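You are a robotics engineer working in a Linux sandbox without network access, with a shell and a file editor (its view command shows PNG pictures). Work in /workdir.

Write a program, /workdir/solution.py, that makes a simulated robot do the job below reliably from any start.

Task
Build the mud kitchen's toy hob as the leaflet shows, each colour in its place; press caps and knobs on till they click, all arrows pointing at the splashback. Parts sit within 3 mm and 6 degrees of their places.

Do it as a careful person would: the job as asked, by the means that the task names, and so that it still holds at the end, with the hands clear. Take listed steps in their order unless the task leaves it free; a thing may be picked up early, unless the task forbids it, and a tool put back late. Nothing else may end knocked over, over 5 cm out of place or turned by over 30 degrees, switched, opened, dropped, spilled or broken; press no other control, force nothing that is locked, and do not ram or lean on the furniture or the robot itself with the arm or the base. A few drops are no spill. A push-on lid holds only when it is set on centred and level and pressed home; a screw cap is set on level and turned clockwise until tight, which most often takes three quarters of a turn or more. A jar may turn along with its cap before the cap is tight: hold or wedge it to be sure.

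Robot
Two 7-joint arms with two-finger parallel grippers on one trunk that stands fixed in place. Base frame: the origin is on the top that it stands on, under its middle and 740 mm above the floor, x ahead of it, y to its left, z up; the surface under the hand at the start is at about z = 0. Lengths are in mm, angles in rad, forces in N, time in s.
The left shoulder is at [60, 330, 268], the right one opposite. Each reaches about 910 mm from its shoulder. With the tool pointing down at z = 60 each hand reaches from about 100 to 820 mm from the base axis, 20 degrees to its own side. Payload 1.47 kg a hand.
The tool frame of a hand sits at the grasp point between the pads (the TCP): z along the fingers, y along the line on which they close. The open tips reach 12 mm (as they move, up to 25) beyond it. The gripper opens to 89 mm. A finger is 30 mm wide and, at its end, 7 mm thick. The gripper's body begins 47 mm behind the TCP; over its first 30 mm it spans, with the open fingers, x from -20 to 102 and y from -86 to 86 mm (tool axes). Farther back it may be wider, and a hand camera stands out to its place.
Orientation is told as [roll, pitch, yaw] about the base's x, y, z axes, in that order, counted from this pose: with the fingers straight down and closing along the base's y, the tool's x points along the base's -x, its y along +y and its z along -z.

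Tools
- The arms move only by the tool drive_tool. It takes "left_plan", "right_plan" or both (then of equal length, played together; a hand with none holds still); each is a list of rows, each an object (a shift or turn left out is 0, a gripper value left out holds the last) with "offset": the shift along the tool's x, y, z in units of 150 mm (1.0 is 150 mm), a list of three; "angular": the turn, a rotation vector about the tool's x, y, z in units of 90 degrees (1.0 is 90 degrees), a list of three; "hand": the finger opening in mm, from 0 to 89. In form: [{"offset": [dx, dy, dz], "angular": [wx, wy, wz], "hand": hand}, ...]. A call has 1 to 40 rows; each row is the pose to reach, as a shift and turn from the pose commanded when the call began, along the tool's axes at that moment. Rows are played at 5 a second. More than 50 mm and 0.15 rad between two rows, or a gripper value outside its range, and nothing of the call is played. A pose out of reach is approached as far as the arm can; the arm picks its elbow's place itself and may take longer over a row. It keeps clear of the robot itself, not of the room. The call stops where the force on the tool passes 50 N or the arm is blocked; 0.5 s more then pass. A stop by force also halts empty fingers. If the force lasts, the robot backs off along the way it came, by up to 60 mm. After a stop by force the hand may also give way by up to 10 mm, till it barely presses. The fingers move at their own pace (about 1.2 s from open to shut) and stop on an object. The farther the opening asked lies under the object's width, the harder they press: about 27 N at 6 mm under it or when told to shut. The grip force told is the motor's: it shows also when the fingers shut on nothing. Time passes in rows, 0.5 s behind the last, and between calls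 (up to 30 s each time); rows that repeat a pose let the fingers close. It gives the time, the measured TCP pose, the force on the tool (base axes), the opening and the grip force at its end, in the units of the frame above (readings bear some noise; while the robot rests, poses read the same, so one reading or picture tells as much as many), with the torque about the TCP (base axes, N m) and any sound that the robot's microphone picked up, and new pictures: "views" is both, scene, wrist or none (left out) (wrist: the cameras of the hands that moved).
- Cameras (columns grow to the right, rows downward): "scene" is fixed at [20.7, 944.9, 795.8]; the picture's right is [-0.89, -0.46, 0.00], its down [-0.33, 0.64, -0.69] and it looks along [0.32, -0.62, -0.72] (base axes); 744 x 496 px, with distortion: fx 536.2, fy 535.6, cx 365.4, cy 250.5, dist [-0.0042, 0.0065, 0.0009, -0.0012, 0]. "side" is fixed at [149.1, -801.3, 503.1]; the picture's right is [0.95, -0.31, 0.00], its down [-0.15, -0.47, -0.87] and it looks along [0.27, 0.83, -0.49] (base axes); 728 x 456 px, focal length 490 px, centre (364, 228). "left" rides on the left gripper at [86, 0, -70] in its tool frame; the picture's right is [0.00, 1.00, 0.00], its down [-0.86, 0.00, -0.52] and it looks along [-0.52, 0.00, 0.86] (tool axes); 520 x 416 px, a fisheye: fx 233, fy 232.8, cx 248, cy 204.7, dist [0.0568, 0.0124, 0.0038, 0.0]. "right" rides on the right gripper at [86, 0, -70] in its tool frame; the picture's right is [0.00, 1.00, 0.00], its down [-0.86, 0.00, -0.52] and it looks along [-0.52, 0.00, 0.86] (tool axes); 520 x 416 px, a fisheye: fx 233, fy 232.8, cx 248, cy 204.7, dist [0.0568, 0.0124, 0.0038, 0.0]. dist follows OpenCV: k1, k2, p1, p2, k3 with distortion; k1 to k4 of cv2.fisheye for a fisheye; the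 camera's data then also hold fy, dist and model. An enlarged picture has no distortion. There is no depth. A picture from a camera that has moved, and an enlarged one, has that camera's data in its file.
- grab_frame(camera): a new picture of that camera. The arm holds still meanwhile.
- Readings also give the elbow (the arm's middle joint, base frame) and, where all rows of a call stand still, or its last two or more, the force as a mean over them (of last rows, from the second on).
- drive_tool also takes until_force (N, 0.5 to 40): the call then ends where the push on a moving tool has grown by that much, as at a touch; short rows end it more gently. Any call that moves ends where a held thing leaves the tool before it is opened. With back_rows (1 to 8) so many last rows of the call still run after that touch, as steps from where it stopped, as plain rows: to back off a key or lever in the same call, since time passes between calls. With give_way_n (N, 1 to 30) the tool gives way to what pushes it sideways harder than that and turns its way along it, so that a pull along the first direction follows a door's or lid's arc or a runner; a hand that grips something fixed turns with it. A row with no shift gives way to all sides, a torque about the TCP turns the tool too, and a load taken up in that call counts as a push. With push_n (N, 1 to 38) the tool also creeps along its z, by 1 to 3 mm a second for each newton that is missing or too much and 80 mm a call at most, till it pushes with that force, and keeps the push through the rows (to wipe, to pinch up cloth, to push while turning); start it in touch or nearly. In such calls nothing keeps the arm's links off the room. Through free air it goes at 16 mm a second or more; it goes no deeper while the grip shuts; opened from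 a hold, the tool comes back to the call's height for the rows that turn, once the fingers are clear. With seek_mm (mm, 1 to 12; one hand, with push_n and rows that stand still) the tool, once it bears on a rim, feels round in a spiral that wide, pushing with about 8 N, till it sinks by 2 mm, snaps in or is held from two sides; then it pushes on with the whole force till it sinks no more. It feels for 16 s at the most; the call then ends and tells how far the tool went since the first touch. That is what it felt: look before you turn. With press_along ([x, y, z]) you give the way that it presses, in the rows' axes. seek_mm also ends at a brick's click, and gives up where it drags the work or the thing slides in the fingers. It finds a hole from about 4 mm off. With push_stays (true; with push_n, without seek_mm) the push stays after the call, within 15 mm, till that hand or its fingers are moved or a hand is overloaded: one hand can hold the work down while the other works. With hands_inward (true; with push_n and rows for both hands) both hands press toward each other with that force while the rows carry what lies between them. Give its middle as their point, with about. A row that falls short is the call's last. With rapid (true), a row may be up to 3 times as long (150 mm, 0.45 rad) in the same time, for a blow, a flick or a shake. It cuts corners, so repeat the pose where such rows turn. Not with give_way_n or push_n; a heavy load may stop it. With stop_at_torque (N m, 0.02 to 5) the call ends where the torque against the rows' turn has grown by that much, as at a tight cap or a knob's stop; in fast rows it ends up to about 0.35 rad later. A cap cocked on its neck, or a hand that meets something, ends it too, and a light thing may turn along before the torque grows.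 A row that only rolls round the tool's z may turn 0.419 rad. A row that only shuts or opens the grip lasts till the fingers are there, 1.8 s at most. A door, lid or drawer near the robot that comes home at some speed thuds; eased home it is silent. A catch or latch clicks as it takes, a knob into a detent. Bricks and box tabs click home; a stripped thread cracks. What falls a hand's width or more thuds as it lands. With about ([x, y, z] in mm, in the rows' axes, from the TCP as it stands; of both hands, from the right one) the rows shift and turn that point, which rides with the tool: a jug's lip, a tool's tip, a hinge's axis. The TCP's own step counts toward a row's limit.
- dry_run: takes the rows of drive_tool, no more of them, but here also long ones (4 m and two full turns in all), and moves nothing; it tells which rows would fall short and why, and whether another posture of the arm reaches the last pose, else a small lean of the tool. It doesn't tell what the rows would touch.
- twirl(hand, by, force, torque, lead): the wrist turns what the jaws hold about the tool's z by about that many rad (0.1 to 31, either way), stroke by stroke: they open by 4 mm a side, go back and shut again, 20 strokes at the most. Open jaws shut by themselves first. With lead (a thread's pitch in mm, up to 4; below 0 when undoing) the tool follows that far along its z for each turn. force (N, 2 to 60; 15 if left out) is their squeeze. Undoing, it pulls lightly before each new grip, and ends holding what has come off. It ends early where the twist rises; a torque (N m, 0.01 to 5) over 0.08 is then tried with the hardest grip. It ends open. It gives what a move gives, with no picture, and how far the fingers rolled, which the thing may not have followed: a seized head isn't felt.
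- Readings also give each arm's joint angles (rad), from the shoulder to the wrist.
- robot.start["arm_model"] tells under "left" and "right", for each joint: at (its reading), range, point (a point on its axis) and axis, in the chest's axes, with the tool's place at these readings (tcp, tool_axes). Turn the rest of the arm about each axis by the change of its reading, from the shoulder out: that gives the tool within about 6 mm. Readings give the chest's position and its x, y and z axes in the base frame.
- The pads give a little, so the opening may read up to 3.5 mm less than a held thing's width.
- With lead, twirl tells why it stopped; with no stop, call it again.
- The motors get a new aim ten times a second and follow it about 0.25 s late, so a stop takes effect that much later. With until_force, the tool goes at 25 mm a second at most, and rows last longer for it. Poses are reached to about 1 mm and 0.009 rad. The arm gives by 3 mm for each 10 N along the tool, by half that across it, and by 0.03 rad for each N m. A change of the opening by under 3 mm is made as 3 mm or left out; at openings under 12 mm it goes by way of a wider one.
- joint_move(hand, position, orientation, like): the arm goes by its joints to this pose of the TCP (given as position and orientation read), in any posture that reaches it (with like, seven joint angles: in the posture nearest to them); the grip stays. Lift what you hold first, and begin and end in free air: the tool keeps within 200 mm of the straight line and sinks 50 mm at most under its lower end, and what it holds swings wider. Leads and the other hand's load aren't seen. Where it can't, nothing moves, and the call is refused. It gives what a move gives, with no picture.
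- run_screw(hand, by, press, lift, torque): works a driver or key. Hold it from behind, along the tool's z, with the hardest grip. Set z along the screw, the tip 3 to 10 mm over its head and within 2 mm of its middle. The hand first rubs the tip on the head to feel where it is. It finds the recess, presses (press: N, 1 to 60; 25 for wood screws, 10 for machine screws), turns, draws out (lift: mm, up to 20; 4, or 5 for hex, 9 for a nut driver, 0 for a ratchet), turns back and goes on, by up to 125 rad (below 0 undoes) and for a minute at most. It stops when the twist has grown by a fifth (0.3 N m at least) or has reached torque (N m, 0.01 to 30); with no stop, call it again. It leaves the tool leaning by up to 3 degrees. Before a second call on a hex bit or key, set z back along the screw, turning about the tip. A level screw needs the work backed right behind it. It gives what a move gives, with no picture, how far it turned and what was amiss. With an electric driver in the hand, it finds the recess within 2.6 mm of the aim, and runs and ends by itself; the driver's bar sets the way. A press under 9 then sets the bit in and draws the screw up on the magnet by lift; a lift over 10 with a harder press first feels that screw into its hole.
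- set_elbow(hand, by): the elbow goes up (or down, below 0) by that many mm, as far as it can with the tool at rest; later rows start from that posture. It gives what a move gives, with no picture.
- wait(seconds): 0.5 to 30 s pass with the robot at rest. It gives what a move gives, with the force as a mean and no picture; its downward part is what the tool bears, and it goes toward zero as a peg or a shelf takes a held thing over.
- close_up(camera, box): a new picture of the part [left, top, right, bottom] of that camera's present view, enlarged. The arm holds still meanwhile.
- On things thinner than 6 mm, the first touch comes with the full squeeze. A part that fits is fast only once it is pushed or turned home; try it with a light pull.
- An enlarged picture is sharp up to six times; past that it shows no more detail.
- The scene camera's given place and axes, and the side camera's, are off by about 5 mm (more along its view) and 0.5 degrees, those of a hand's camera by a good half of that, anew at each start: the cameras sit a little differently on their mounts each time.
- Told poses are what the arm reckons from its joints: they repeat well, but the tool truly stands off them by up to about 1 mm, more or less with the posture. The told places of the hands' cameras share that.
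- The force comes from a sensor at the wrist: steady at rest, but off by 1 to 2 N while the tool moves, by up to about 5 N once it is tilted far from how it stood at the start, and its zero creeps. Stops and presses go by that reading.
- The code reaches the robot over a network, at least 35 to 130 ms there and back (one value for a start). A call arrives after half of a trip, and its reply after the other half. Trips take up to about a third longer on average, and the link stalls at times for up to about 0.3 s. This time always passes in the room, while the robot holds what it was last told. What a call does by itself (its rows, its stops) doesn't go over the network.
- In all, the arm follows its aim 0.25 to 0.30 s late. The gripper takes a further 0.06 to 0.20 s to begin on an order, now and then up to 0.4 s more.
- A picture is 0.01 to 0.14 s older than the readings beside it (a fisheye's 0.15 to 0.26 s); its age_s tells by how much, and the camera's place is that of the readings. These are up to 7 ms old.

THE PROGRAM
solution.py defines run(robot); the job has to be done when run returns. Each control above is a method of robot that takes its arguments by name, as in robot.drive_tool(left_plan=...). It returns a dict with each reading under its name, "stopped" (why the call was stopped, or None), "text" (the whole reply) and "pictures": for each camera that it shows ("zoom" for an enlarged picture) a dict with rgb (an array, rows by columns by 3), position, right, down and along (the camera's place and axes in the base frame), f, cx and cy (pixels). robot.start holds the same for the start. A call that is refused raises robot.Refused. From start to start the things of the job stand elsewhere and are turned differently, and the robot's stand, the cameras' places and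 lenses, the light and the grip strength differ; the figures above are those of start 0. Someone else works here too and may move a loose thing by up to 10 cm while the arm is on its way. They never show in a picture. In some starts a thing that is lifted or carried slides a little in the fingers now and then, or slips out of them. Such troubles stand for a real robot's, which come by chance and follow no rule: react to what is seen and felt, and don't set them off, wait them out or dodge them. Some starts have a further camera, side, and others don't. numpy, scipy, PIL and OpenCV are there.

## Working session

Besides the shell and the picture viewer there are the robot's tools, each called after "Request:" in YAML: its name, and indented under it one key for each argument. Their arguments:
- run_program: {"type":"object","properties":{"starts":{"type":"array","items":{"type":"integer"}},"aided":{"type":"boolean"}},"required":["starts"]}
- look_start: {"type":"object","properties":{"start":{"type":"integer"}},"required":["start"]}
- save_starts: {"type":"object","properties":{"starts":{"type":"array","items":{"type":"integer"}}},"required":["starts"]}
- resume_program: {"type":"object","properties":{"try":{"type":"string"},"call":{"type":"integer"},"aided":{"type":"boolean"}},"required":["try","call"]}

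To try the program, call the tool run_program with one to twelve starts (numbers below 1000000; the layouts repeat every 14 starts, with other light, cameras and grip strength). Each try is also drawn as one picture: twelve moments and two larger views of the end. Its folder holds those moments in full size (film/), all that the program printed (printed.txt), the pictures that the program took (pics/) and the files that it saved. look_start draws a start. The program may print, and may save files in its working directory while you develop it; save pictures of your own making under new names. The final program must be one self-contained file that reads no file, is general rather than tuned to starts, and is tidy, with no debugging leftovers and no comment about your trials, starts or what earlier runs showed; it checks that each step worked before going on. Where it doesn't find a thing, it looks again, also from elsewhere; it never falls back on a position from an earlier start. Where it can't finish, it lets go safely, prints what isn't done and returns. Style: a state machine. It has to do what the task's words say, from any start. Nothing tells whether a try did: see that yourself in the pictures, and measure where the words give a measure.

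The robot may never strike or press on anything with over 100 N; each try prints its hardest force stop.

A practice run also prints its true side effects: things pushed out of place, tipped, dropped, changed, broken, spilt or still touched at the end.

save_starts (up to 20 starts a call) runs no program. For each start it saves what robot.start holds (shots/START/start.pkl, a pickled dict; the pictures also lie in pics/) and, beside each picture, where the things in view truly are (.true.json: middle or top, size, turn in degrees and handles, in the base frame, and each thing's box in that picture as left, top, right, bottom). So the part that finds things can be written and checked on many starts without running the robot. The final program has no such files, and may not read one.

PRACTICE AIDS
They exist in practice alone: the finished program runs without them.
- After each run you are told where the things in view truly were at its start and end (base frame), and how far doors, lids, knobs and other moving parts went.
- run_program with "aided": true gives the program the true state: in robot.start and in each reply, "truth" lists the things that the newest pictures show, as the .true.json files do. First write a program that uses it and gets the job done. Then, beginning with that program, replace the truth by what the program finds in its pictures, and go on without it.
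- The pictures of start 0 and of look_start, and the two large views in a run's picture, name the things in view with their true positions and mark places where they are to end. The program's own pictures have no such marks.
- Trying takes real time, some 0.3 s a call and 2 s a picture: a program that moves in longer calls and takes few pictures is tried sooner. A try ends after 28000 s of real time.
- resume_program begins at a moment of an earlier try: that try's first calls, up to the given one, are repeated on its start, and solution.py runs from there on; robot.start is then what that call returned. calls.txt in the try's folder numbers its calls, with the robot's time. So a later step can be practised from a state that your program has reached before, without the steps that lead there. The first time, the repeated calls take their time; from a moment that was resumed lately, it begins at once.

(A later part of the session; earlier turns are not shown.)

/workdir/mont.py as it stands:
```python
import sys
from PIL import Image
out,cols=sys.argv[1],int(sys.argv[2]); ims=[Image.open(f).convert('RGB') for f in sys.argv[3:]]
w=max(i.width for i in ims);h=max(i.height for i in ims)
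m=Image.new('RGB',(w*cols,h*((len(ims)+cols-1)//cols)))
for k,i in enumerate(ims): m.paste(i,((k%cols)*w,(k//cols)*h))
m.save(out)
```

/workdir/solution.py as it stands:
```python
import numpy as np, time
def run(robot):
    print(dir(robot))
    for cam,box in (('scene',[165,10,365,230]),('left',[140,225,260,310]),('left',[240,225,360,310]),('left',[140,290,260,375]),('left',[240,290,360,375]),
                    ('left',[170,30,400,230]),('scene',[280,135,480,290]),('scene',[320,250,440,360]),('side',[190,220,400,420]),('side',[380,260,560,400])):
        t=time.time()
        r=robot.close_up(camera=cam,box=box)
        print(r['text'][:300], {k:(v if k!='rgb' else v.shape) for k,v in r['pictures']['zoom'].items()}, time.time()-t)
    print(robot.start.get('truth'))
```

```bash
cd /workdir; mkdir -p dev; cat > dev/x0.py <<'E'
import numpy as np, time, cv2
from scipy.spatial.transform import Rotation as Rot
R0=np.diag([-1.,1,-1])
def pose(r,h):
    return np.array(r[h+'_position'],float), Rot.from_euler('xyz',r[h+'_orientation']).as_matrix()@R0
def down(yaw,pitch=0): return Rot.from_euler('z',yaw).as_matrix()@Rot.from_euler('y',pitch).as_matrix()@R0
class B:
    def __init__(s,robot):
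        s.robot=robot; s.r=robot.start
    def rows(s,h,p,R,hand=None,step=40,hold=0,n=None):
        p0,Ra=pose(s.r,h)
        d=Ra.T@(np.array(p)-p0); w=Rot.from_matrix(Ra.T@R).as_rotvec()
        n=n or int(max(1,np.ceil(np.linalg.norm(d)/step),np.ceil(np.linalg.norm(w)/.13)))
        rows=[dict(offset=list(d*min(k,n)/n/150),angular=list(w*min(k,n)/n/(np.pi/2))) for k in range(1,n+1+hold)]
        if hand is not None:
            for r in rows: r['hand']=hand
        return rows
    def go(s,h,p,R,hand=None,step=40,hold=0,quiet=False,**k):
        t=time.time()
        s.r=s.robot.drive_tool(**{h+'_plan':s.rows(h,p,R,hand,step,hold)},**k)
        p1,R1=pose(s.r,h)
        if not quiet: print('go',h,np.round(p,1),'err',np.round(p1-p,1),np.round(Rot.from_matrix(R1@R.T).as_rotvec(),4),'F',s.r[h+'_contact_force'],'gap',s.r[h+'_finger_gap'],s.r[h+'_finger_force'],s.r['stopped'],'t',s.r['time'],round(time.time()-t,1))
        return s.r
    def aim(s,h,P,half):
        pic=s.robot.grab_frame(camera=h)['pictures'][h] if not hasattr(s,'c') else s.c
        s.c=pic
        p,R=pose(s.r,h)
        c=p+R@np.array([86,0,-70.]); ax=R@np.array([[0,1,0],[-.8557,0,-.5175],[-.5175,0,.8557]]).T
        v=ax.T@(np.array(P)-c); th=np.arctan2(np.hypot(*v[:2]),v[2]); k=pic['dist']
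        td=th*(1+k[0]*th**2+k[1]*th**4+k[2]*th**6); uv=v[:2]/np.hypot(*v[:2])*td*pic['f']+[pic['cx'],pic['cy']]
        box=[int(max(0,uv[0]-half)),int(max(0,uv[1]-half)),int(min(520,uv[0]+half)),int(min(416,uv[1]+half))]
        r=s.robot.close_up(camera=h,box=box); print('zoom',box,r['text'],r['pictures']['zoom']['f'])
        return r['pictures']['zoom']
E
cat dev/x0.py - > solution.py <<'E'
def run(robot):
    b=B(robot)
    print(robot.dry_run(left_plan=b.rows('left',[92,432,30],down(0),n=4))['text'])
    print(robot.dry_run(left_plan=b.rows('left',[92,432,30],down(0),n=4)).keys())
    print(robot.dry_run(left_plan=b.rows('left',[450,-337,80],down(0),n=4))['text'])
    print(robot.dry_run(left_plan=b.rows('left',[450,0,80],down(0),n=4))['text'])
    r=b.go('left',[300,143,150],down(0),views='wrist'); print(r['text'])
    b.go('left',[300,143,150],down(0))
    b.go('left',[300,143,150],down(0))
    b.go('left',[230,107,100],down(0),views='wrist')
    b.aim('left',[288,107,50],45)
    b.aim('left',[288,177,50],45)
    b.aim('left',[370,60,40],45)
    b.aim('left',[330,112,30],45)
    b.go('left',[400,100,100],down(0),views='wrist')
    b.aim('left',[370,60,40],45)
    b.aim('left',[500,112,30],45)
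    b.aim('left',[520,20,30],45)
    b.go('left',[400,100,200],down(0))
    b.go('left',[300,360,200],down(0))
    b.go('left',[300,360,80],down(0),views='wrist')
    b.aim('left',[285,345,20],45)
    b.aim('left',[345,390,20],45)
    b.aim('left',[225,445,8],45)
    b.go('left',[450,485,120],down(0),views='wrist')
    b.aim('left',[450,485,40],110)
    b.go('left',[400,583,100],down(0),views='wrist')
    b.aim('left',[360,583,12],45)
    b.go('left',[300,686,70],down(0),views='wrist')
    b.aim('left',[316,686,12],45)
    for g in (89,70,55,41,30,12,0):
        b.go('left',[200,650,35],down(0),hand=g,hold=5,views='wrist')
        b.go('left',[200,650,0],down(0),step=2,until_force=4)
        r=robot.wait(seconds=.5); b.r=r; print(g,r['left_position'],r['left_contact_force'],r['left_finger_gap'])
E
```

```text
(no output)
```

Request:
run_program:
  starts: [0]

```text
start 0: the program crashed; ended at 20 s after 31 calls; force stops 0; side effects: none; picture: runs/004_start0/film.png
truly, at the start (base frame, mm): toy hob board middle [398.0, 143.0, 33.0], turned -89.0 degrees; red burner ring middle [515.0, -74.0, 7.0], turned -99.0 degrees; blue burner ring middle [587.0, 360.0, 7.0], turned 123.0 degrees; yellow burner ring middle [316.0, 686.0, 7.0], turned 176.0 degrees; green burner ring middle [258.0, -141.0, 7.0], turned 122.0 degrees; black pan support middle [450.0, 485.0, 24.0], turned -91.0 degrees; black pan support middle [403.0, -193.0, 24.0], turned -91.0 degrees; white knob panel middle [391.0, 583.0, 6.0], turned 1.0 degrees; red knob collar middle [195.0, -345.0, 4.0], turned -157.0 degrees; blue knob collar middle [92.0, 432.0, 4.0], turned 141.0 degrees; yellow knob collar middle [225.0, 445.0, 4.0], turned 143.0 degrees; green knob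 collar middle [123.0, -59.0, 4.0], turned 145.0 degrees; teal splashback middle [454.0, -337.0, 41.0], turned 17.0 degrees; black burner cap middle [208.0, 237.0, 7.0], turned -101.0 degrees; black burner cap middle [209.0, 42.0, 7.0], turned -87.0 degrees; black burner cap middle [310.0, -57.0, 7.0], turned -96.0 degrees
truly, at the end (base frame, mm): toy hob board middle [398.0, 143.0, 33.0], turned -89.0 degrees; red burner ring middle [515.0, -74.0, 7.0], turned -99.0 degrees; blue burner ring middle [587.0, 360.0, 7.0], turned 123.0 degrees; yellow burner ring middle [316.0, 686.0, 7.0], turned 176.0 degrees; green burner ring middle [258.0, -141.0, 7.0], turned 122.0 degrees; black pan support middle [450.0, 485.0, 24.0], turned -91.0 degrees; black pan support middle [403.0, -193.0, 24.0], turned -91.0 degrees; white knob panel middle [391.0, 583.0, 6.0], turned 1.0 degrees; red knob collar middle [195.0, -345.0, 4.0], turned -157.0 degrees; blue knob collar middle [92.0, 432.0, 4.0], turned 141.0 degrees; yellow knob collar middle [225.0, 445.0, 4.0], turned 143.0 degrees; green knob collar middle [123.0, -59.0, 4.0], turned 145.0 degrees; teal splashback middle [454.0, -337.0, 41.0], turned 17.0 degrees; black burner cap middle [208.0, 237.0, 7.0], turned -101.0 degrees; black burner cap middle [209.0, 42.0, 7.0], turned -87.0 degrees; black burner cap middle [310.0, -57.0, 7.0], turned -96.0 degrees
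9] 4.94 times; it has an f, cx and cy of its own 1151.5
go left [400 100 100] err [0.7 0.6 0. ] [0. 0. 0.] F [-0.3, 0.1, -0.1] gap 88.7 0.0 None t 7.4 1.4
zoom [137, 127, 227, 217] 5.13 times; it has an f, cx and cy of its own 1195.2
zoom [214, 248, 304, 338] 4.93 times; it has an f, cx and cy of its own 1148.9
zoom [126, 257, 216, 347] 4.34 times; it has an f, cx and cy of its own 1011.8
go left [400 100 200] err [ 0.  -0.6  0.7] [-0.002 -0.002 -0.   ] F [0.1, 0.3, -0.1] gap 88.7 0.1 None t 8.9 0.6
go left [300 360 200] err [ 0.7 -0.6  0.5] [ 0.    -0.002  0.   ] F [-0.1, 0.0, 0.0] gap 88.7 0.0 None t 11.7 1.3
go left [300 360  80] err [-1.8 -0.2 -1.3] [ 0.     0.005 -0.002] F [-0.4, -0.3, -0.3] gap 88.7 0.1 None t 13.1 1.6
zoom [179, 153, 269, 243] 5.56 times; it has an f, cx and cy of its own 1296.6
zoom [241, 219, 331, 309] 5.18 times; it has an f, cx and cy of its own 1206.6
zoom [336, 62, 426, 152] 3.52 times; it has an f, cx and cy of its own 820.1
go left [450 485 120] err [-0.5  0.5  0. ] [ 0.     0.004 -0.002] F [0.1, -0.3, 0.0] gap 88.7 0.0 None t 16.0 2.0
zoom [137, 90, 357, 310] 2.06 times; it has an f, cx and cy of its own 480.3
go left [400 583 100] err [-1.  0.  0.] [-0.002 -0.003  0.004] F [0.0, 0.0, -0.3] gap 88.7 0.1 None t 17.4 1.2
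zoom [203, 99, 293, 189] 5.33 times; it has an f, cx and cy of its own 1240.8
go left [300 686  70] err [ 41.6 -42.9  12.9] [ 0.002 -0.005  0.005] F [-0.1, 0.0, 0.2] gap 88.7 0.1 None t 18.9 1.3
zoom [267, 127, 357, 217] 5.16 times; it has an f, cx and cy of its own 1202.3
go left [200 650  35] err [137.6  -6.9  46.2] [-0.     0.002  0.01 ] F [0.0, 0.1, 0.0] gap 88.7 0.0 None t 19.8 1.0
Traceback (most recent call last):
  File "solution.py", line 66, in run
    b.go('left',[200,650,0],down(0),step=2,until_force=4)
    ~~~~^^^^^^^^^^^^^^^^^^^^^^^^^^^^^^^^^^^^^^^^^^^^^^^^^
  File "solution.py", line 20, in go
    s.r=s.robot.drive_tool(**{h+'_plan':s.rows(h,p,R,hand,step,hold)},**k)
        ~~~~~~~~~~~~~~~~~~^^^^^^^^^^^^^^^^^^^^^^^^^^^^^^^^^^^^^^^^^^^^^^^^
Refused: the rows must be a list of 1 to 40 entries
```

```bash
cd /workdir; head -c 4500 runs/004_start0/printed.txt; ls runs/004_start0/pics | grep png | tr '\n' ' '; cat runs/004_start0/calls.txt | tail -8
```

```text
left hand would fall short: row 3, 4 (row 3: the arm would meet the robot's body; short by 98.0 mm and 0.0 rad; no clear posture reaches the last pose from here)
dict_keys(['stopped', 'text', 'left hand would fall short', 'pictures'])
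left hand would fall short: row 2, 3, 4 (row 2: the arm would meet the other arm; short by 27.0 mm and 0.0 rad; no clear posture reaches the last pose from here; it does with the tool turned by [-0.367, -0.367, 0.0] rad about the base axes)
every row is in reach
go left [300 143 150] err [-1.  -0.3 -0.7] [0. 0. 0.] F [-0.2, -0.1, 0.2] gap 88.7 0.1 None t 2.2 1.7
time: 2.2
left_position: [299.0, 142.7, 149.3]
left_orientation: [0.0, 0.0, 0.0]
left_contact_force: [-0.2, -0.1, 0.2]
left_wrist_torque: [0.02, -0.02, 0.0]
left_finger_gap: 88.7
left_finger_force: 0.1
left_joint angles: [0.728, -0.473, -0.063, 2.728, -0.037, 0.887, -2.447]
left_elbow: [-2.9, 390.0, 553.0]
right_position: [400.3, -232.0, 326.5]
right_orientation: [0.0, 0.0, -0.002]
right_contact_force: [-0.2, -0.1, 0.0]
right_wrist_torque: [0.01, -0.02, 0.0]
right_finger_gap: 88.7
right_finger_force: 0.1
right_joint angles: [1.333, -0.658, -0.761, 2.145, -0.436, 1.513, -2.426]
right_elbow: [60.0, -484.0, 523.0]
left joints allow a turn about the tool's z of: [1.396, -6.283]
chest position: [0.1, 0.0, 268.1]
chest axes: [[1.0, 0.0, 0.0], [0.0, 1.0, 0.0], [0.0, 0.0, 1.0]]
go left [300 143 150] err [0.  0.1 0.8] [0. 0. 0.] F [0.1, -0.2, 0.0] gap 88.7 0.1 None t 3.1 0.5
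go left [300 143 150] err [ 1.2  0.4 -0.3] [0. 0. 0.] F [-0.2, 0.2, 0.3] gap 88.7 0.2 None t 3.9 0.6
go left [230 107 100] err [-0.9 -0.3 -0.1] [ 0.002 -0.002  0.   ] F [0.2, 0.0, -0.1] gap 88.7 0.0 None t 5.1 1.7
zoom [203, 238, 293, 328] 5.11 times; it has an f, cx and cy of its own 1190.9
zoom [288, 235, 378, 325] 4.56 times; it has an f, cx and cy of its own 1062.9
zoom [159, 278, 249, 368] 4.24 times; it has an f, cx and cy of its own 988.0
zoom [208, 249, 298, 339] 4.94 times; it has an f, cx and cy of its own 1151.5
go left [400 100 100] err [0.7 0.6 0. ] [0. 0. 0.] F [-0.3, 0.1, -0.1] gap 88.7 0.0 None t 7.4 1.4
zoom [137, 127, 227, 217] 5.13 times; it has an f, cx and cy of its own 1195.2
zoom [214, 248, 304, 338] 4.93 times; it has an f, cx and cy of its own 1148.9
zoom [126, 257, 216, 347] 4.34 times; it has an f, cx and cy of its own 1011.8
go left [400 100 200] err [ 0.  -0.6  0.7] [-0.002 -0.002 -0.   ] F [0.1, 0.3, -0.1] gap 88.7 0.1 None t 8.9 0.6
go left [300 360 200] err [ 0.7 -0.6  0.5] [ 0.    -0.002  0.   ] F [-0.1, 0.0, 0.0] gap 88.7 0.0 None t 11.7 1.3
go left [300 360  80] err [-1.8 -0.2 -1.3] [ 0.     0.005 -0.002] F [-0.4, -0.3, -0.3] gap 88.7 0.1 None t 13.1 1.6
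zoom [179, 153, 269, 243] 5.56 times; it has an f, cx and cy of its own 1296.6
zoom [241, 219, 331, 309] 5.18 times; it has an f, cx and cy of its own 1206.6
zoom [336, 62, 426, 152] 3.52 times; it has an f, cx and cy of its own 820.1
go left [450 485 120] err [-0.5  0.5  0. ] [ 0.     0.004 -0.002] F [0.1, -0.3, 0.0] gap 88.7 0.0 None t 16.0 2.0
zoom [137, 90, 357, 310] 2.06 times; it has an f, cx and cy of its own 480.3
go left [400 583 100] err [-1.  0.  0.] [-0.002 -0.003  0.004] F [0.0, 0.0, -0.3] gap 88.7 0.1 None t 17.4 1.2
zoom [203, 99, 293, 189] 5.33 times; it has an f, cx and cy of its own 1240.8
go left [300 686  70] err [ 41.6 -42.9  12.9] [ 0.002 -0.005  0.005] F [-0.1, 0.0, 0.2] gap 88.7 0.1 None t 18.9 1.3
zoom [267, 127, 357, 217] 5.16 times; it has an f, cx and cy of its own 1202.3
go left [200 650  35] err [137.6  -6.9  46.2] [-0.     0.002  0.01 ] F [0.0, 0.1, 0.0] gap 88.7 0.0 None t 19.8 1.0
Traceback (most recent call last):
  File "solution.py", line 66, in run
    b.go('left',[200,650,0],down(0),step=2,until_force=4)
    ~~~~^^^^^^^^^^^^^^^^^^^^^^^^^^^^^^^^^^^^^^^^^^^^^^^^^
  File "solution.py", line 20, in go
    s.r=s.robot.drive_tool(**{h+'_plan':s.rows(h,p,R,hand,step,hold)},**k)
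        ~~~~~~~~~~~~~~~~~~^^^^^^^^^^^^^^^^^^^^^^^^^^^^^^^^^^^^^^^^^^^^^^^^
Refused: the rows must be a list of 1 to 40 entries
000_left.png 000_right.png 000_scene.png 000_side.png 005_left.png 008_left.png 010_left.png 011_zoom.png 012_zoom.png 013_zoom.png 014_zoom.png 015_left.png 016_zoom.png 017_zoom.png 018_zoom.png 022_left.png 023_zoom.png 024_zoom.png 025_zoom.png 026_left.png 027_zoom.png 028_left.png 030_zoom.png 031_left.png 032_zoom.png 033_left.png 23 13.4 s close_up
24 16.0 s drive_tool
25 16.1 s close_up
26 17.4 s drive_tool
27 17.5 s close_up
28 18.9 s drive_tool
29 19.0 s close_up
30 19.8 s drive_tool
```

```bash
cd /workdir; P=runs/004_start0/pics; python3 mont.py /tmp/a.png 3 $P/011_zoom.png $P/012_zoom.png $P/013_zoom.png $P/016_zoom.png $P/017_zoom.png $P/018_zoom.png $P/023_zoom.png $P/024_zoom.png $P/025_zoom.png;  python3 mont.py /tmp/b.png 3 $P/027_zoom.png $P/030_zoom.png $P/032_zoom.png $P/010_left.png $P/015_left.png $P/026_left.png
```

```text
(no output)
```

View /tmp/a.png

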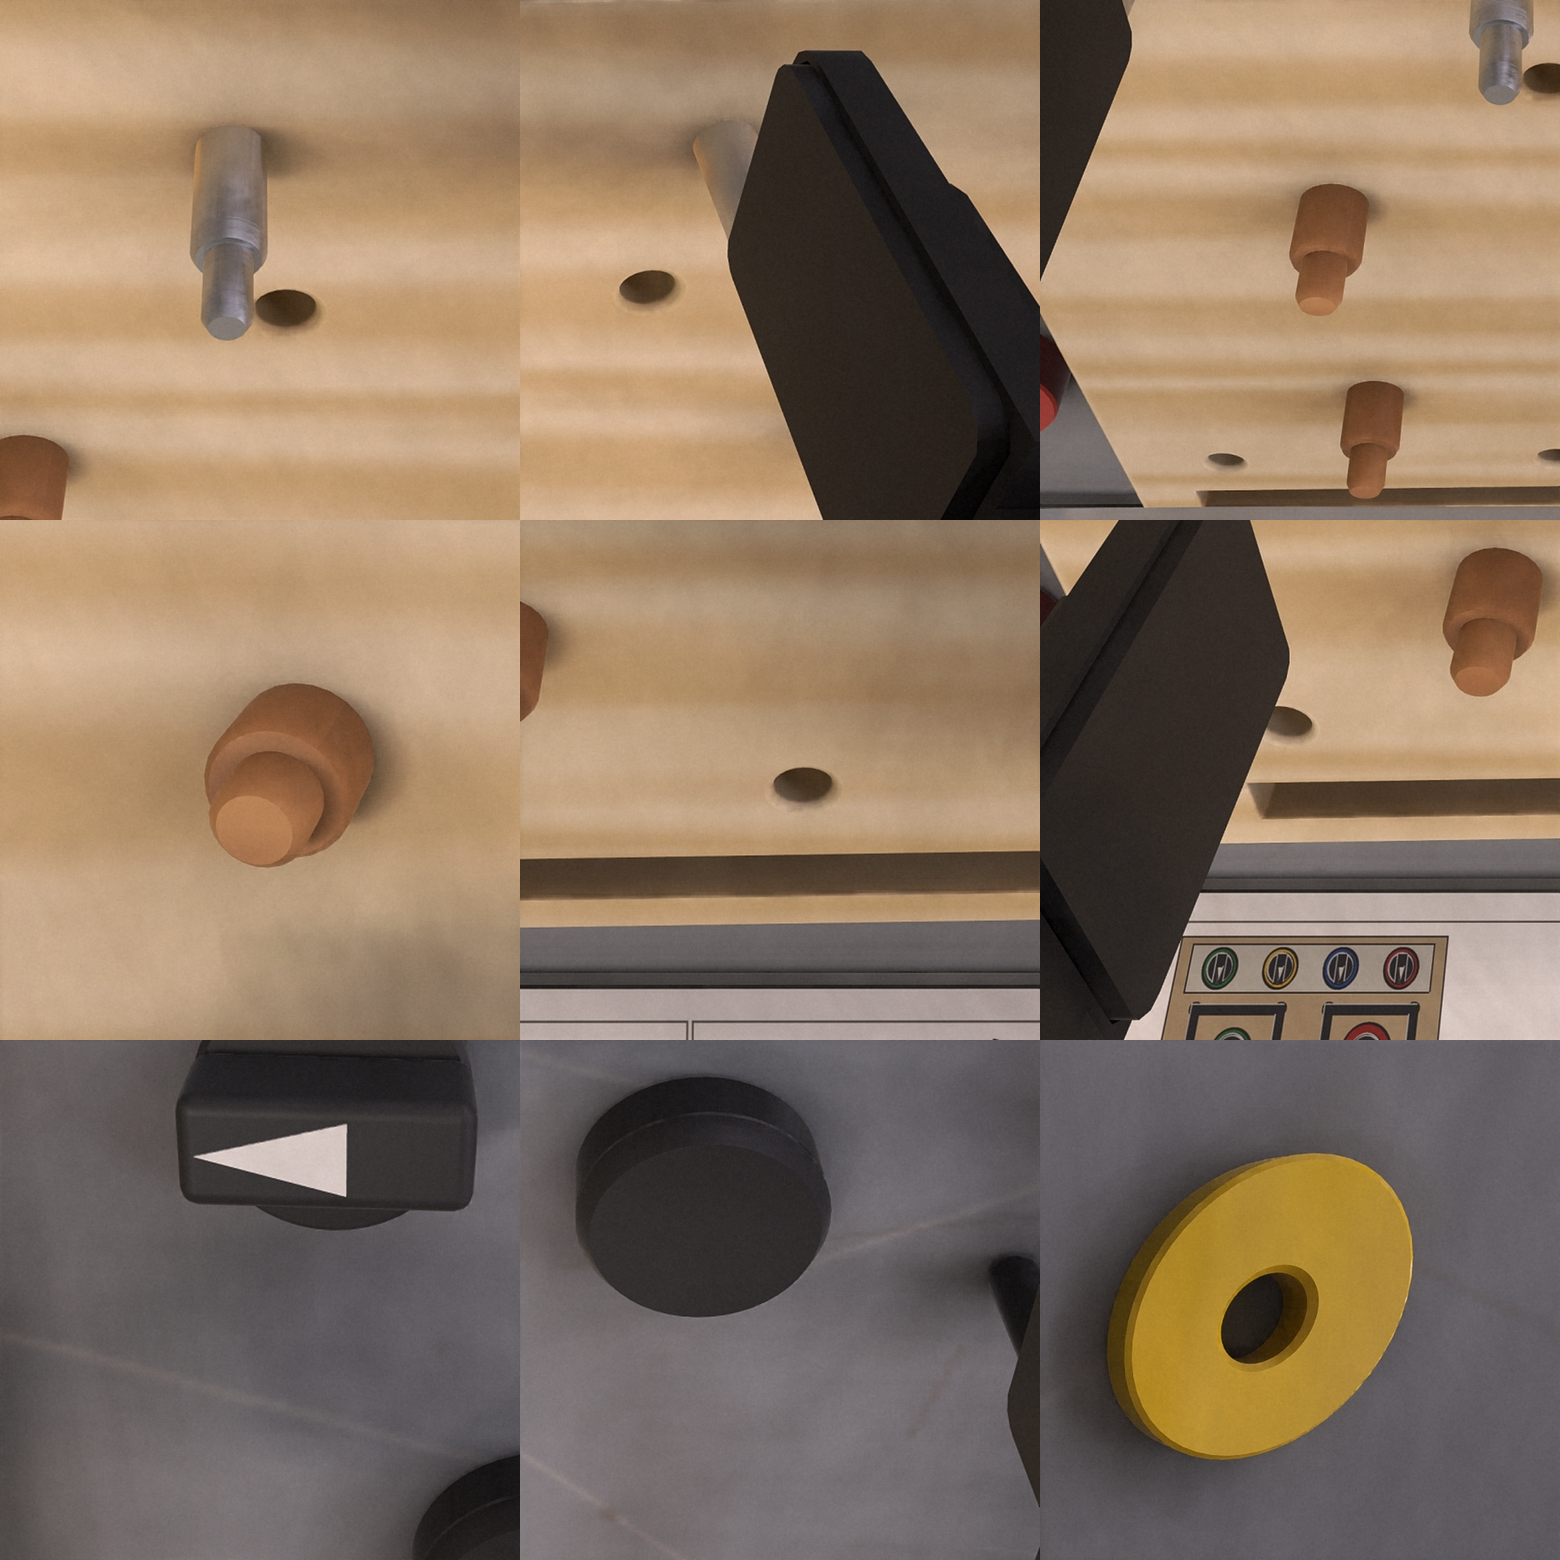

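View /tmp/b.png

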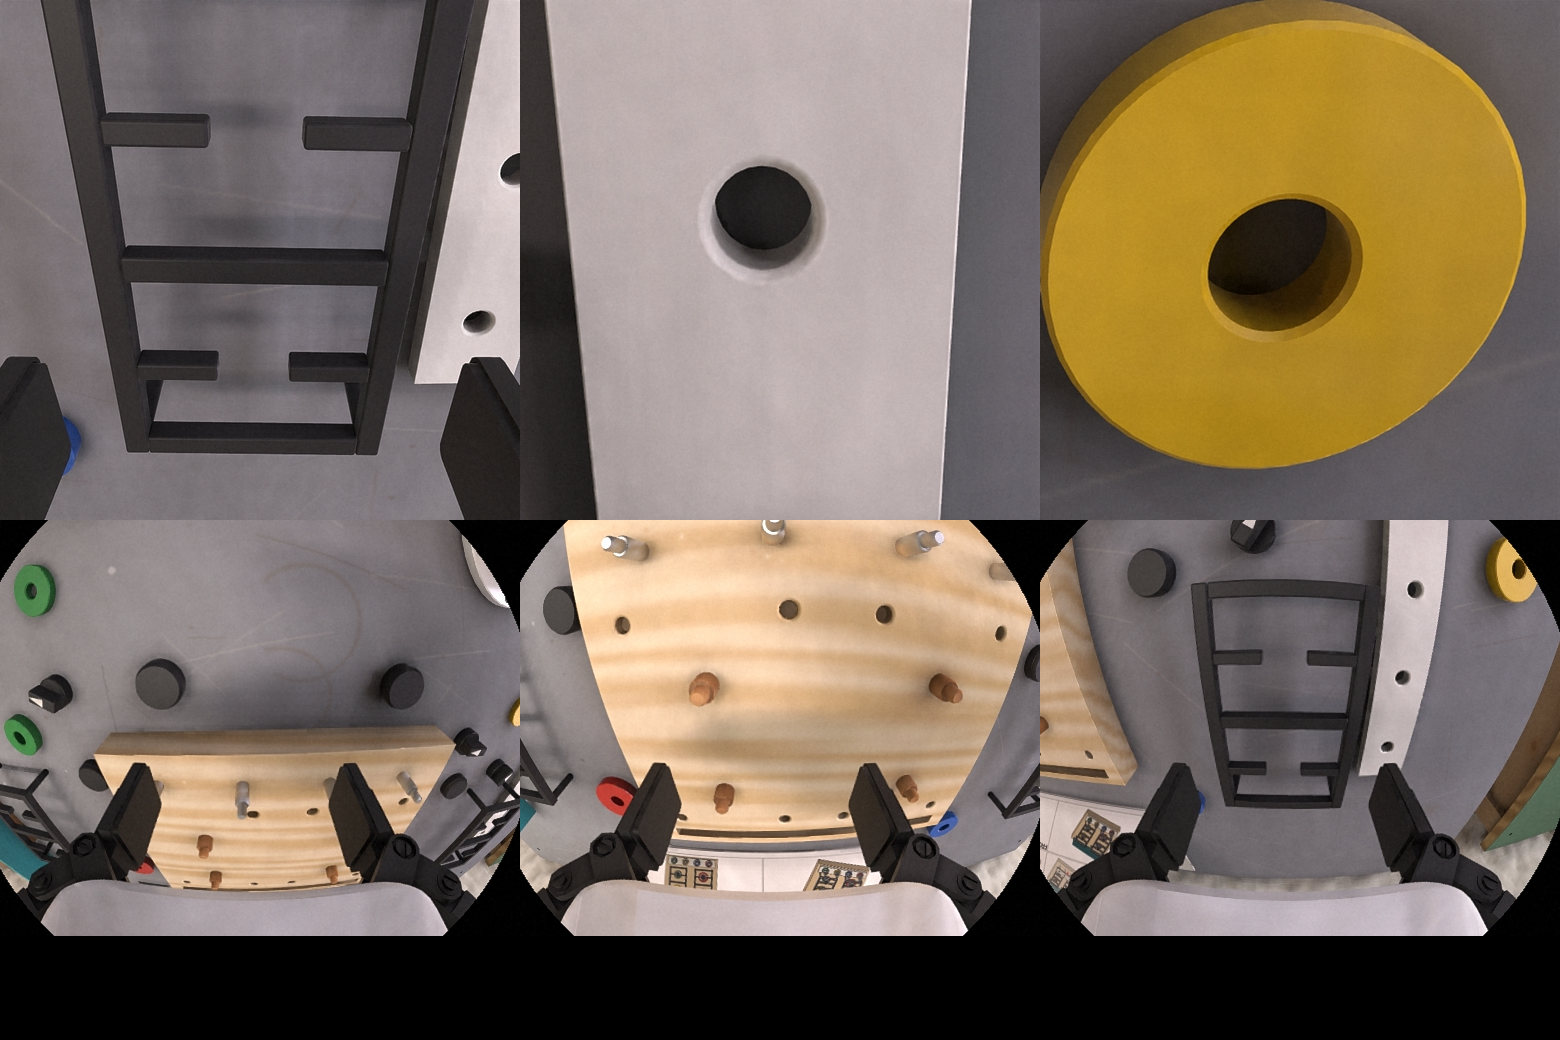

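```bash
cd /workdir; cat > dev/kin0.py <<'E'
import pickle,numpy as np
from scipy.spatial.transform import Rotation as Rot
np.set_printoptions(precision=3,suppress=True,linewidth=150)
d=pickle.load(open('shots/0/start.pkl','rb'))
def fk(m,q):
    T=np.eye(4); P=[];A=[]
    for i in range(7):
        a=np.array(m['axis'][i]);a/=np.linalg.norm(a);p=np.array(m['point'][i])
        P.append(T[:3,:3]@p+T[:3,3]);A.append(T[:3,:3]@a)
        R=Rot.from_rotvec(a*(q[i]-m['at'][i])).as_matrix()
        M=np.eye(4);M[:3,:3]=R;M[:3,3]=p-R@p;T=T@M
    return T[:3,:3]@np.array(m['tcp'])+T[:3,3],T[:3,:3]@np.array(m['tool_axes']).T,np.array(P),np.array(A)
for h in('left','right'):
    m=d['arm_model'][h]
    for q in([0]*7,[0,0,0,1.57,0,1.57,0],[0,0,0,2.5,0,0.6,0],[.5,0,0,1.57,0,1.57,0],[0,0,0,1.57,0,1.57,0.5]):
        p,R,P,A=fk(m,q);print(h,q,p,'x',R[:,0],'z',R[:,2]); 
        if q==[0]*7: print(np.c_[P,A])
import os
for i in range(14):
    d=pickle.load(open(f'shots/{i}/start.pkl','rb'));print(i,d['left_joint angles'],d['right_joint angles'])
E
python3 dev/kin0.py
```

```text
left [0, 0, 0, 0, 0, 0, 0] [-41.177 330.031 882.392] x [-1.  0.  0.] z [0. 0. 1.]
[[ 60.    330.      0.      0.      0.     -1.   ]
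 [ 60.    330.      0.      0.      1.      0.   ]
 [ 60.009 329.994 293.028  -0.      0.     -1.   ]
 [112.476 330.    293.019  -0.      1.      0.   ]
 [ 34.934 330.02  635.526  -0.     -0.     -1.   ]
 [ 34.934 330.02  635.526  -0.      1.     -0.   ]
 [-41.134 330.031 732.592  -0.     -0.     -1.   ]]
left [0, 0, 0, 1.57, 0, 1.57, 0] [531.425 330.03  124.09 ] x [1.    0.    0.001] z [ 0.001  0.    -1.   ]
left [0, 0, 0, 2.5, 0, 0.6, 0] [ 465.888  330.035 -178.459] x [0.999 0.    0.041] z [ 0.041  0.    -0.999]
left [0.5, 0, 0, 1.57, 0, 1.57, 0] [473.729 104.013 124.09 ] x [ 0.878 -0.479  0.001] z [ 0.001 -0.001 -1.   ]
left [0, 0, 0, 1.57, 0, 1.57, 0.5] [531.42  330.059 124.09 ] x [0.878 0.48  0.001] z [ 0.001  0.    -1.   ]
right [0, 0, 0, 0, 0, 0, 0] [ -40.868 -330.073  882.437] x [-1. -0.  0.] z [ 0. -0.  1.]
[[  60.    -330.       0.       0.       0.       1.   ]
 [  60.    -330.       0.       0.       1.       0.   ]
 [  60.003 -329.959  293.       0.      -0.       1.   ]
 [ 112.545 -329.963  293.053    0.       1.       0.   ]
 [  35.078 -329.97   635.639    0.      -0.       1.   ]
 [  35.078 -329.97   635.639    0.       1.       0.   ]
 [ -40.851 -330.     732.637    0.      -0.       1.   ]]
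right [0, 0, 0, 1.57, 0, 1.57, 0] [ 531.408 -330.069  124.116] x [ 1.    -0.     0.002] z [ 0.002  0.    -1.   ]
right [0, 0, 0, 2.5, 0, 0.6, 0] [ 465.778 -330.063 -178.473] x [ 0.999 -0.     0.041] z [ 0.041  0.    -0.999]
right [0.5, 0, 0, 1.57, 0, 1.57, 0] [ 473.733 -104.055  124.116] x [0.878 0.479 0.002] z [ 0.001  0.001 -1.   ]
right [0, 0, 0, 1.57, 0, 1.57, 0.5] [ 531.376 -330.076  124.116] x [ 0.878 -0.48   0.001] z [ 0.002  0.    -1.   ]
0 [0.737, -0.243, -0.07, 1.995, -0.017, 1.388, -2.471] [1.333, -0.658, -0.761, 2.145, -0.436, 1.513, -2.426]
1 [0.808, 0.126, 0.086, 1.592, -0.01, 1.424, -2.248] [-1.035, -0.445, 0.466, 2.295, 0.204, 1.255, 2.47]
2 [0.571, 0.19, 0.164, 1.527, -0.031, 1.428, -2.407] [-0.944, -0.414, 0.274, 2.059, 0.11, 1.482, 2.442]
3 [1.07, -0.464, -0.408, 2.155, -0.183, 1.419, -2.416] [1.114, -0.515, -0.44, 2.115, -0.213, 1.504, -2.402]
4 [0.784, 0.08, 0.08, 1.681, -0.007, 1.381, -2.278] [-1.002, -0.408, 0.307, 2.049, 0.12, 1.484, 2.412]
5 [-1.309, -0.265, -0.03, 2.032, -0.007, 1.377, 1.806] [0.614, -0.173, 0.072, 2.119, 0.014, 1.194, -2.461]
6 [0.756, 0.04, 0.075, 1.847, -0.003, 1.257, -2.309] [-1.089, -0.403, 0.435, 2.023, 0.168, 1.489, 2.443]
7 [0.672, 0.278, 0.101, 1.693, -0.031, 1.173, -2.363] [-1.531, -0.26, -0.017, 2.157, -0.003, 1.246, 1.597]
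8 [-1.049, -0.26, -0.035, 1.941, -0.009, 1.461, 2.061] [0.513, 0.169, 0.202, 1.707, -0.035, 1.271, -2.417]
9 [0.452, 0.082, 0.201, 1.787, -0.017, 1.272, -2.484] [-1.115, -0.508, 0.609, 2.183, 0.284, 1.395, 2.524]
10 [1.452, -0.693, -0.822, 2.119, -0.49, 1.541, -2.361] [0.789, -0.257, -0.122, 2.046, -0.031, 1.347, -2.463]
11 [1.257, -0.625, -0.757, 2.255, -0.422, 1.388, -2.459] [1.105, -0.394, -0.424, 2.129, -0.162, 1.377, -2.402]
12 [0.658, -0.323, -0.276, 2.3, -0.091, 1.155, -2.707] [1.066, -0.429, -0.398, 2.119, -0.164, 1.426, -2.417]
13 [1.161, 1.133, -2.028, 1.887, 0.991, 1.82, 2.236] [0.637, -0.143, 0.075, 1.92, 0.01, 1.365, -2.431]
```

```bash
cd /workdir; cat >> dev/x0.py <<'E'
def head(a,lean=0,az=None):
    R=np.array([[np.cos(a),np.sin(a),0],[np.sin(a),-np.cos(a),0],[0,0,-1.]])
    az=a if az is None else az
    return Rot.from_rotvec(np.array([-np.sin(az),np.cos(az),0])*lean).as_matrix()@R
def eul(R): return [float(v) for v in Rot.from_matrix(R@R0.T).as_euler('xyz')]
E
cat dev/x0.py - > solution.py <<'E'
def run(robot):
    b=B(robot)
    az=np.radians(72)
    S=np.array([60,330,0.]); e=np.array([np.cos(az),np.sin(az),0])
    b.r=robot.joint_move(hand='left',position=list(S+e*350+[0,0,200]),orientation=eul(head(az)),like=[-az,-.3,0,2.3,0,1.1,0])
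    print(b.r['text'])
    for rad in (100,110,120,140,160,180,200,220,240):
      for turn in (0,45,90,135):
        out=[]
        for lean in (0,10,20,30,40,50):
            t=robot.dry_run(left_plan=b.rows('left',S+e*rad+[0,0,25],head(az+np.radians(turn),np.radians(lean),az),n=8))['text']
            if 'every row' in t: out.append('ok')
            else:
                k='body' if 'body' in t else 'self' if 'itself' in t else 'joint' if 'joint' in t else '?'
                out.append(k+('' if 'no clear posture' in t else '+P'))
            if rad in(110,180) and turn==0 or k=='?' and turn==0: print('   ',lean,t)
        print(rad,turn,out)
    robot.grab_frame(camera='scene')
E
```

```text
(no output)
```

Request:
run_program:
  starts: [0]
  aided: true

```text
start 0: the program ran to its end; ended at 23 s after 218 calls; force stops 0; side effects: none; picture: runs/005_start0/film.png
truly, at the start (base frame, mm): toy hob board middle [398.0, 143.0, 33.0], turned -89.0 degrees; red burner ring middle [515.0, -74.0, 7.0], turned -99.0 degrees; blue burner ring middle [587.0, 360.0, 7.0], turned 123.0 degrees; yellow burner ring middle [316.0, 686.0, 7.0], turned 176.0 degrees; green burner ring middle [258.0, -141.0, 7.0], turned 122.0 degrees; black pan support middle [450.0, 485.0, 24.0], turned -91.0 degrees; black pan support middle [403.0, -193.0, 24.0], turned -91.0 degrees; white knob panel middle [391.0, 583.0, 6.0], turned 1.0 degrees; red knob collar middle [195.0, -345.0, 4.0], turned -157.0 degrees; blue knob collar middle [92.0, 432.0, 4.0], turned 141.0 degrees; yellow knob collar middle [225.0, 445.0, 4.0], turned 143.0 degrees; green knob collar middle [123.0, -59.0, 4.0], turned 145.0 degrees; teal splashback middle [454.0, -337.0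, 41.0], turned 17.0 degrees; black burner cap middle [208.0, 237.0, 7.0], turned -101.0 degrees; black burner cap middle [209.0, 42.0, 7.0], turned -87.0 degrees; black burner cap middle [310.0, -57.0, 7.0], turned -96.0 degrees
truly, at the end (base frame, mm): toy hob board middle [398.0, 143.0, 33.0], turned -89.0 degrees; red burner ring middle [515.0, -74.0, 7.0], turned -99.0 degrees; blue burner ring middle [587.0, 360.0, 7.0], turned 123.0 degrees; yellow burner ring middle [316.0, 686.0, 7.0], turned 176.0 degrees; green burner ring middle [258.0, -141.0, 7.0], turned 122.0 degrees; black pan support middle [450.0, 485.0, 24.0], turned -91.0 degrees; black pan support middle [403.0, -193.0, 24.0], turned -91.0 degrees; white knob panel middle [391.0, 583.0, 6.0], turned 1.0 degrees; red knob collar middle [195.0, -345.0, 4.0], turned -157.0 degrees; blue knob collar middle [92.0, 432.0, 4.0], turned 141.0 degrees; yellow knob collar middle [225.0, 445.0, 4.0], turned 143.0 degrees; green knob collar middle [123.0, -59.0, 4.0], turned 145.0 degrees; teal splashback middle [454.0, -337.0, 41.0], turned 17.0 degrees; black burner cap middle [208.0, 237.0, 7.0], turned -101.0 degrees; black burner cap middle [209.0, 42.0, 7.0], turned -87.0 degrees; black burner cap middle [310.0, -57.0, 7.0], turned -96.0 degrees
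0001, 0.0], [-0.0001, 1.0, 0.0], [0.0, 0.0, 1.0]]
100 0 ['joint', 'joint', 'ok', 'ok', 'ok', 'ok']
100 45 ['joint', 'joint', 'body', 'body', 'ok', 'ok']
100 90 ['joint', 'body', 'body', 'body', 'body', 'body']
100 135 ['joint', 'joint', 'body', 'body', 'body', 'body']
    0 left hand would fall short: row 7, 8 (row 7: joint 4 at its end (1 is at the shoulder); short by 33.0 mm and 0.0 rad; no clear posture reaches the last pose from here; it does with the tool turned by [-0.227, -0.122, 0.0] rad about the base axes)
    10 left hand would fall short: row 8 (row 8: the arm would meet the robot's body; short by 33.0 mm and 0.017 rad; another posture of the arm reaches the last pose)
    20 every row is in reach
    30 every row is in reach
    40 every row is in reach
    50 every row is in reach
110 0 ['joint', 'body+P', 'ok', 'ok', 'ok', 'ok']
110 45 ['joint', 'body+P', 'ok', 'ok', 'ok', 'ok']
110 90 ['joint', 'body', 'body', 'body', 'body', 'body']
110 135 ['joint', 'body', 'body', 'body', 'body', 'ok']
120 0 ['joint', 'body+P', 'ok', 'ok', 'ok', 'ok']
120 45 ['joint+P', 'body+P', 'ok', 'ok', 'ok', 'ok']
120 90 ['joint', 'body', 'body', 'body', 'ok', 'ok']
120 135 ['joint', 'body+P', 'ok', 'ok', 'ok', 'ok']
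140 0 ['joint+P', 'ok', 'ok', 'ok', 'ok', 'ok']
140 45 ['joint+P', 'ok', 'ok', 'ok', 'ok', 'ok']
140 90 ['joint', 'body', 'ok', 'ok', 'ok', 'ok']
140 135 ['joint+P', 'ok', 'ok', 'ok', 'ok', 'ok']
160 0 ['joint+P', 'ok', 'ok', 'ok', 'ok', 'ok']
160 45 ['joint+P', 'ok', 'ok', 'ok', 'ok', 'ok']
160 90 ['joint+P', 'ok', 'ok', 'ok', 'ok', 'ok']
160 135 ['body+P', 'ok', 'ok', 'ok', 'ok', 'ok']
    0 every row is in reach
    10 every row is in reach
    20 every row is in reach
    30 every row is in reach
    40 every row is in reach
    50 every row is in reach
180 0 ['ok', 'ok', 'ok', 'ok', 'ok', 'ok']
180 45 ['ok', 'ok', 'ok', 'ok', 'ok', 'ok']
180 90 ['ok', 'ok', 'ok', 'ok', 'ok', 'ok']
180 135 ['body+P', 'ok', 'ok', 'ok', 'ok', 'ok']
200 0 ['ok', 'ok', 'ok', 'ok', 'ok', 'ok']
200 45 ['ok', 'ok', 'ok', 'ok', 'ok', 'ok']
200 90 ['ok', 'ok', 'ok', 'ok', 'ok', 'ok']
200 135 ['ok', 'ok', 'ok', 'ok', 'ok', 'ok']
220 0 ['ok', 'ok', 'ok', 'ok', 'ok', 'ok']
220 45 ['ok', 'ok', 'ok', 'ok', 'ok', 'ok']
220 90 ['ok', 'ok', 'ok', 'ok', 'ok', 'ok']
220 135 ['ok', 'ok', 'ok', 'ok', 'ok', 'ok']
240 0 ['ok', 'ok', 'ok', 'ok', 'ok', 'ok']
240 45 ['ok', 'ok', 'ok', 'ok', 'ok', 'ok']
240 90 ['ok', 'ok', 'ok', 'ok', 'ok', 'ok']
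240 135 ['ok', 'ok', 'ok', 'ok', 'ok', 'ok']
```

```bash
cd /workdir; cat $(ls -d runs/* | tail -1)/printed.txt | cut -c1-330
```

```text
time: 3.6
left_position: [167.7, 663.0, 199.9]
left_orientation: [-0.001, -0.005, -1.883]
left_contact_force: [-0.1, 0.1, 0.0]
left_wrist_torque: [-0.02, -0.01, 0.0]
left_finger_gap: 88.7
left_finger_force: 0.0
left_joint angles: [-1.215, -0.372, -0.04, 2.492, -0.016, 1.026, 0.016]
left_elbow: [37.9, 277.1, 560.1]
right_position: [400.3, -232.0, 326.5]
right_orientation: [0.0, 0.0, -0.002]
right_contact_force: [-0.2, -0.1, 0.1]
right_wrist_torque: [0.01, -0.03, 0.0]
right_finger_gap: 88.7
right_finger_force: 0.0
right_joint angles: [1.333, -0.658, -0.761, 2.145, -0.436, 1.513, -2.426]
right_elbow: [60.0, -484.0, 523.0]
chest position: [0.1, 0.0, 268.1]
chest axes: [[1.0, 0.0001, 0.0], [-0.0001, 1.0, 0.0], [0.0, 0.0, 1.0]]
100 0 ['joint', 'joint', 'ok', 'ok', 'ok', 'ok']
100 45 ['joint', 'joint', 'body', 'body', 'ok', 'ok']
100 90 ['joint', 'body', 'body', 'body', 'body', 'body']
100 135 ['joint', 'joint', 'body', 'body', 'body', 'body']
    0 left hand would fall short: row 7, 8 (row 7: joint 4 at its end (1 is at the shoulder); short by 33.0 mm and 0.0 rad; no clear posture reaches the last pose from here; it does with the tool turned by [-0.227, -0.122, 0.0] rad about the base axes)
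    10 left hand would fall short: row 8 (row 8: the arm would meet the robot's body; short by 33.0 mm and 0.017 rad; another posture of the arm reaches the last pose)
    20 every row is in reach
    30 every row is in reach
    40 every row is in reach
    50 every row is in reach
110 0 ['joint', 'body+P', 'ok', 'ok', 'ok', 'ok']
110 45 ['joint', 'body+P', 'ok', 'ok', 'ok', 'ok']
110 90 ['joint', 'body', 'body', 'body', 'body', 'body']
110 135 ['joint', 'body', 'body', 'body', 'body', 'ok']
120 0 ['joint', 'body+P', 'ok', 'ok', 'ok', 'ok']
120 45 ['joint+P', 'body+P', 'ok', 'ok', 'ok', 'ok']
120 90 ['joint', 'body', 'body', 'body', 'ok', 'ok']
120 135 ['joint', 'body+P', 'ok', 'ok', 'ok', 'ok']
140 0 ['joint+P', 'ok', 'ok', 'ok', 'ok', 'ok']
140 45 ['joint+P', 'ok', 'ok', 'ok', 'ok', 'ok']
140 90 ['joint', 'body', 'ok', 'ok', 'ok', 'ok']
140 135 ['joint+P', 'ok', 'ok', 'ok', 'ok', 'ok']
160 0 ['joint+P', 'ok', 'ok', 'ok', 'ok', 'ok']
160 45 ['joint+P', 'ok', 'ok', 'ok', 'ok', 'ok']
160 90 ['joint+P', 'ok', 'ok', 'ok', 'ok', 'ok']
160 135 ['body+P', 'ok', 'ok', 'ok', 'ok', 'ok']
    0 every row is in reach
    10 every row is in reach
    20 every row is in reach
    30 every row is in reach
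    40 every row is in reach
    50 every row is in reach
180 0 ['ok', 'ok', 'ok', 'ok', 'ok', 'ok']
180 45 ['ok', 'ok', 'ok', 'ok', 'ok', 'ok']
180 90 ['ok', 'ok', 'ok', 'ok', 'ok', 'ok']
180 135 ['body+P', 'ok', 'ok', 'ok', 'ok', 'ok']
200 0 ['ok', 'ok', 'ok', 'ok', 'ok', 'ok']
200 45 ['ok', 'ok', 'ok', 'ok', 'ok', 'ok']
200 90 ['ok', 'ok', 'ok', 'ok', 'ok', 'ok']
200 135 ['ok', 'ok', 'ok', 'ok', 'ok', 'ok']
220 0 ['ok', 'ok', 'ok', 'ok', 'ok', 'ok']
220 45 ['ok', 'ok', 'ok', 'ok', 'ok', 'ok']
220 90 ['ok', 'ok', 'ok', 'ok', 'ok', 'ok']
220 135 ['ok', 'ok', 'ok', 'ok', 'ok', 'ok']
240 0 ['ok', 'ok', 'ok', 'ok', 'ok', 'ok']
240 45 ['ok', 'ok', 'ok', 'ok', 'ok', 'ok']
240 90 ['ok', 'ok', 'ok', 'ok', 'ok', 'ok']
240 135 ['ok', 'ok', 'ok', 'ok', 'ok', 'ok']
```

```bash
cd /workdir; cat dev/x0.py - > solution.py <<'E'
import sys
def run(robot):
    sys.stdout=open('log.txt','w',buffering=1)
    b=B(robot)
    h='left'
    b.r=robot.joint_move(hand=h,position=[400,143,200],orientation=eul(head(np.radians(60))),like=[0.5,-.2,0,2.3,0,1.1,1.5])
    b.go(h,[400,143,120],head(np.radians(60)))
    R=pose(b.r,h)[1]; p0=pose(b.r,h)[0]; cmd=np.zeros(3)
    for d,n,hold in [((0,0,0),1,0)]*3+[((0,0,0),1,4)]*2+[((.5,0,0),1,0)]*4+[((-.5,0,0),1,0)]*4+[((0,0,-10),2,0)]*3+[((0,0,10),2,4)]*3+[((10,10,0),2,4),((-10,-10,0),2,4)]*3:
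        o=R.T@np.array(d,float)/150
        r=robot.drive_tool(left_plan=[dict(offset=list(o*min(k,n)/n)) for k in range(1,n+hold+1)]); cmd+=d
        print(d,hold,np.round(pose(r,h)[0]-p0-cmd,1),r['left_orientation'],r['time'])
    for k in range(4):
        r=robot.wait(seconds=1); print('wait',np.round(pose(r,h)[0]-p0-cmd,1),r['left_orientation'])
    b.r=r
    for a in (0,90,-120):
        b.go(h,[400,143,150],head(np.radians(a)),hold=2,views='wrist')
        for P in ([370,60,40],[370,230,40],[460,60,40],[460,230,40],[290,143,40],[520,143,30]):
            try: b.aim(h,P,70)
            except Exception as e: print(e)
    b.go(h,[400,143,150],head(0))
    b.go(h,[330,400,150],head(0))
    b.go(h,[200,650,150],head(np.radians(60)))
    for g in (89,70,58,48,41,32,20,12,0):
        b.go(h,[200,650,33],head(np.radians(60)),hand=g,hold=6,views='wrist')
        b.go(h,[200,650,0],head(np.radians(60)),step=2,until_force=4)
        r=robot.wait(seconds=.5); b.r=r; print('TIP',g,r['left_position'],r['left_contact_force'],r['left_finger_gap'])
    b.go(h,[200,650,100],head(np.radians(60)))
E
```

```text
(no output)
```

Request:
run_program:
  starts: [0]
  aided: true

```text
start 0: the program ran to its end; ended at 113 s after 84 calls; force stops 0; side effects: none; picture: runs/006_start0/film.png
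truly, at the start (base frame, mm): toy hob board middle [398.0, 143.0, 33.0], turned -89.0 degrees; red burner ring middle [515.0, -74.0, 7.0], turned -99.0 degrees; blue burner ring middle [587.0, 360.0, 7.0], turned 123.0 degrees; yellow burner ring middle [316.0, 686.0, 7.0], turned 176.0 degrees; green burner ring middle [258.0, -141.0, 7.0], turned 122.0 degrees; black pan support middle [450.0, 485.0, 24.0], turned -91.0 degrees; black pan support middle [403.0, -193.0, 24.0], turned -91.0 degrees; white knob panel middle [391.0, 583.0, 6.0], turned 1.0 degrees; red knob collar middle [195.0, -345.0, 4.0], turned -157.0 degrees; blue knob collar middle [92.0, 432.0, 4.0], turned 141.0 degrees; yellow knob collar middle [225.0, 445.0, 4.0], turned 143.0 degrees; green knob collar middle [123.0, -59.0, 4.0], turned 145.0 degrees; teal splashback middle [454.0, -337.0, 41.0], turned 17.0 degrees; black burner cap middle [208.0, 237.0, 7.0], turned -101.0 degrees; black burner cap middle [209.0, 42.0, 7.0], turned -87.0 degrees; black burner cap middle [310.0, -57.0, 7.0], turned -96.0 degrees
truly, at the end (base frame, mm): toy hob board middle [398.0, 143.0, 33.0], turned -89.0 degrees; red burner ring middle [515.0, -74.0, 7.0], turned -99.0 degrees; blue burner ring middle [587.0, 360.0, 7.0], turned 123.0 degrees; yellow burner ring middle [316.0, 686.0, 7.0], turned 176.0 degrees; green burner ring middle [258.0, -141.0, 7.0], turned 122.0 degrees; black pan support middle [450.0, 485.0, 24.0], turned -91.0 degrees; black pan support middle [403.0, -193.0, 24.0], turned -91.0 degrees; white knob panel middle [391.0, 583.0, 6.0], turned 1.0 degrees; red knob collar middle [195.0, -345.0, 4.0], turned -157.0 degrees; blue knob collar middle [92.0, 432.0, 4.0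], turned 141.0 degrees; yellow knob collar middle [225.0, 445.0, 4.0], turned 143.0 degrees; green knob collar middle [123.0, -59.0, 4.0], turned 145.0 degrees; teal splashback middle [454.0, -337.0, 41.0], turned 17.0 degrees; black burner cap middle [208.0, 237.0, 7.0], turned -101.0 degrees; black burner cap middle [209.0, 42.0, 7.0], turned -87.0 degrees; black burner cap middle [310.0, -57.0, 7.0], turned -96.0 degrees
```

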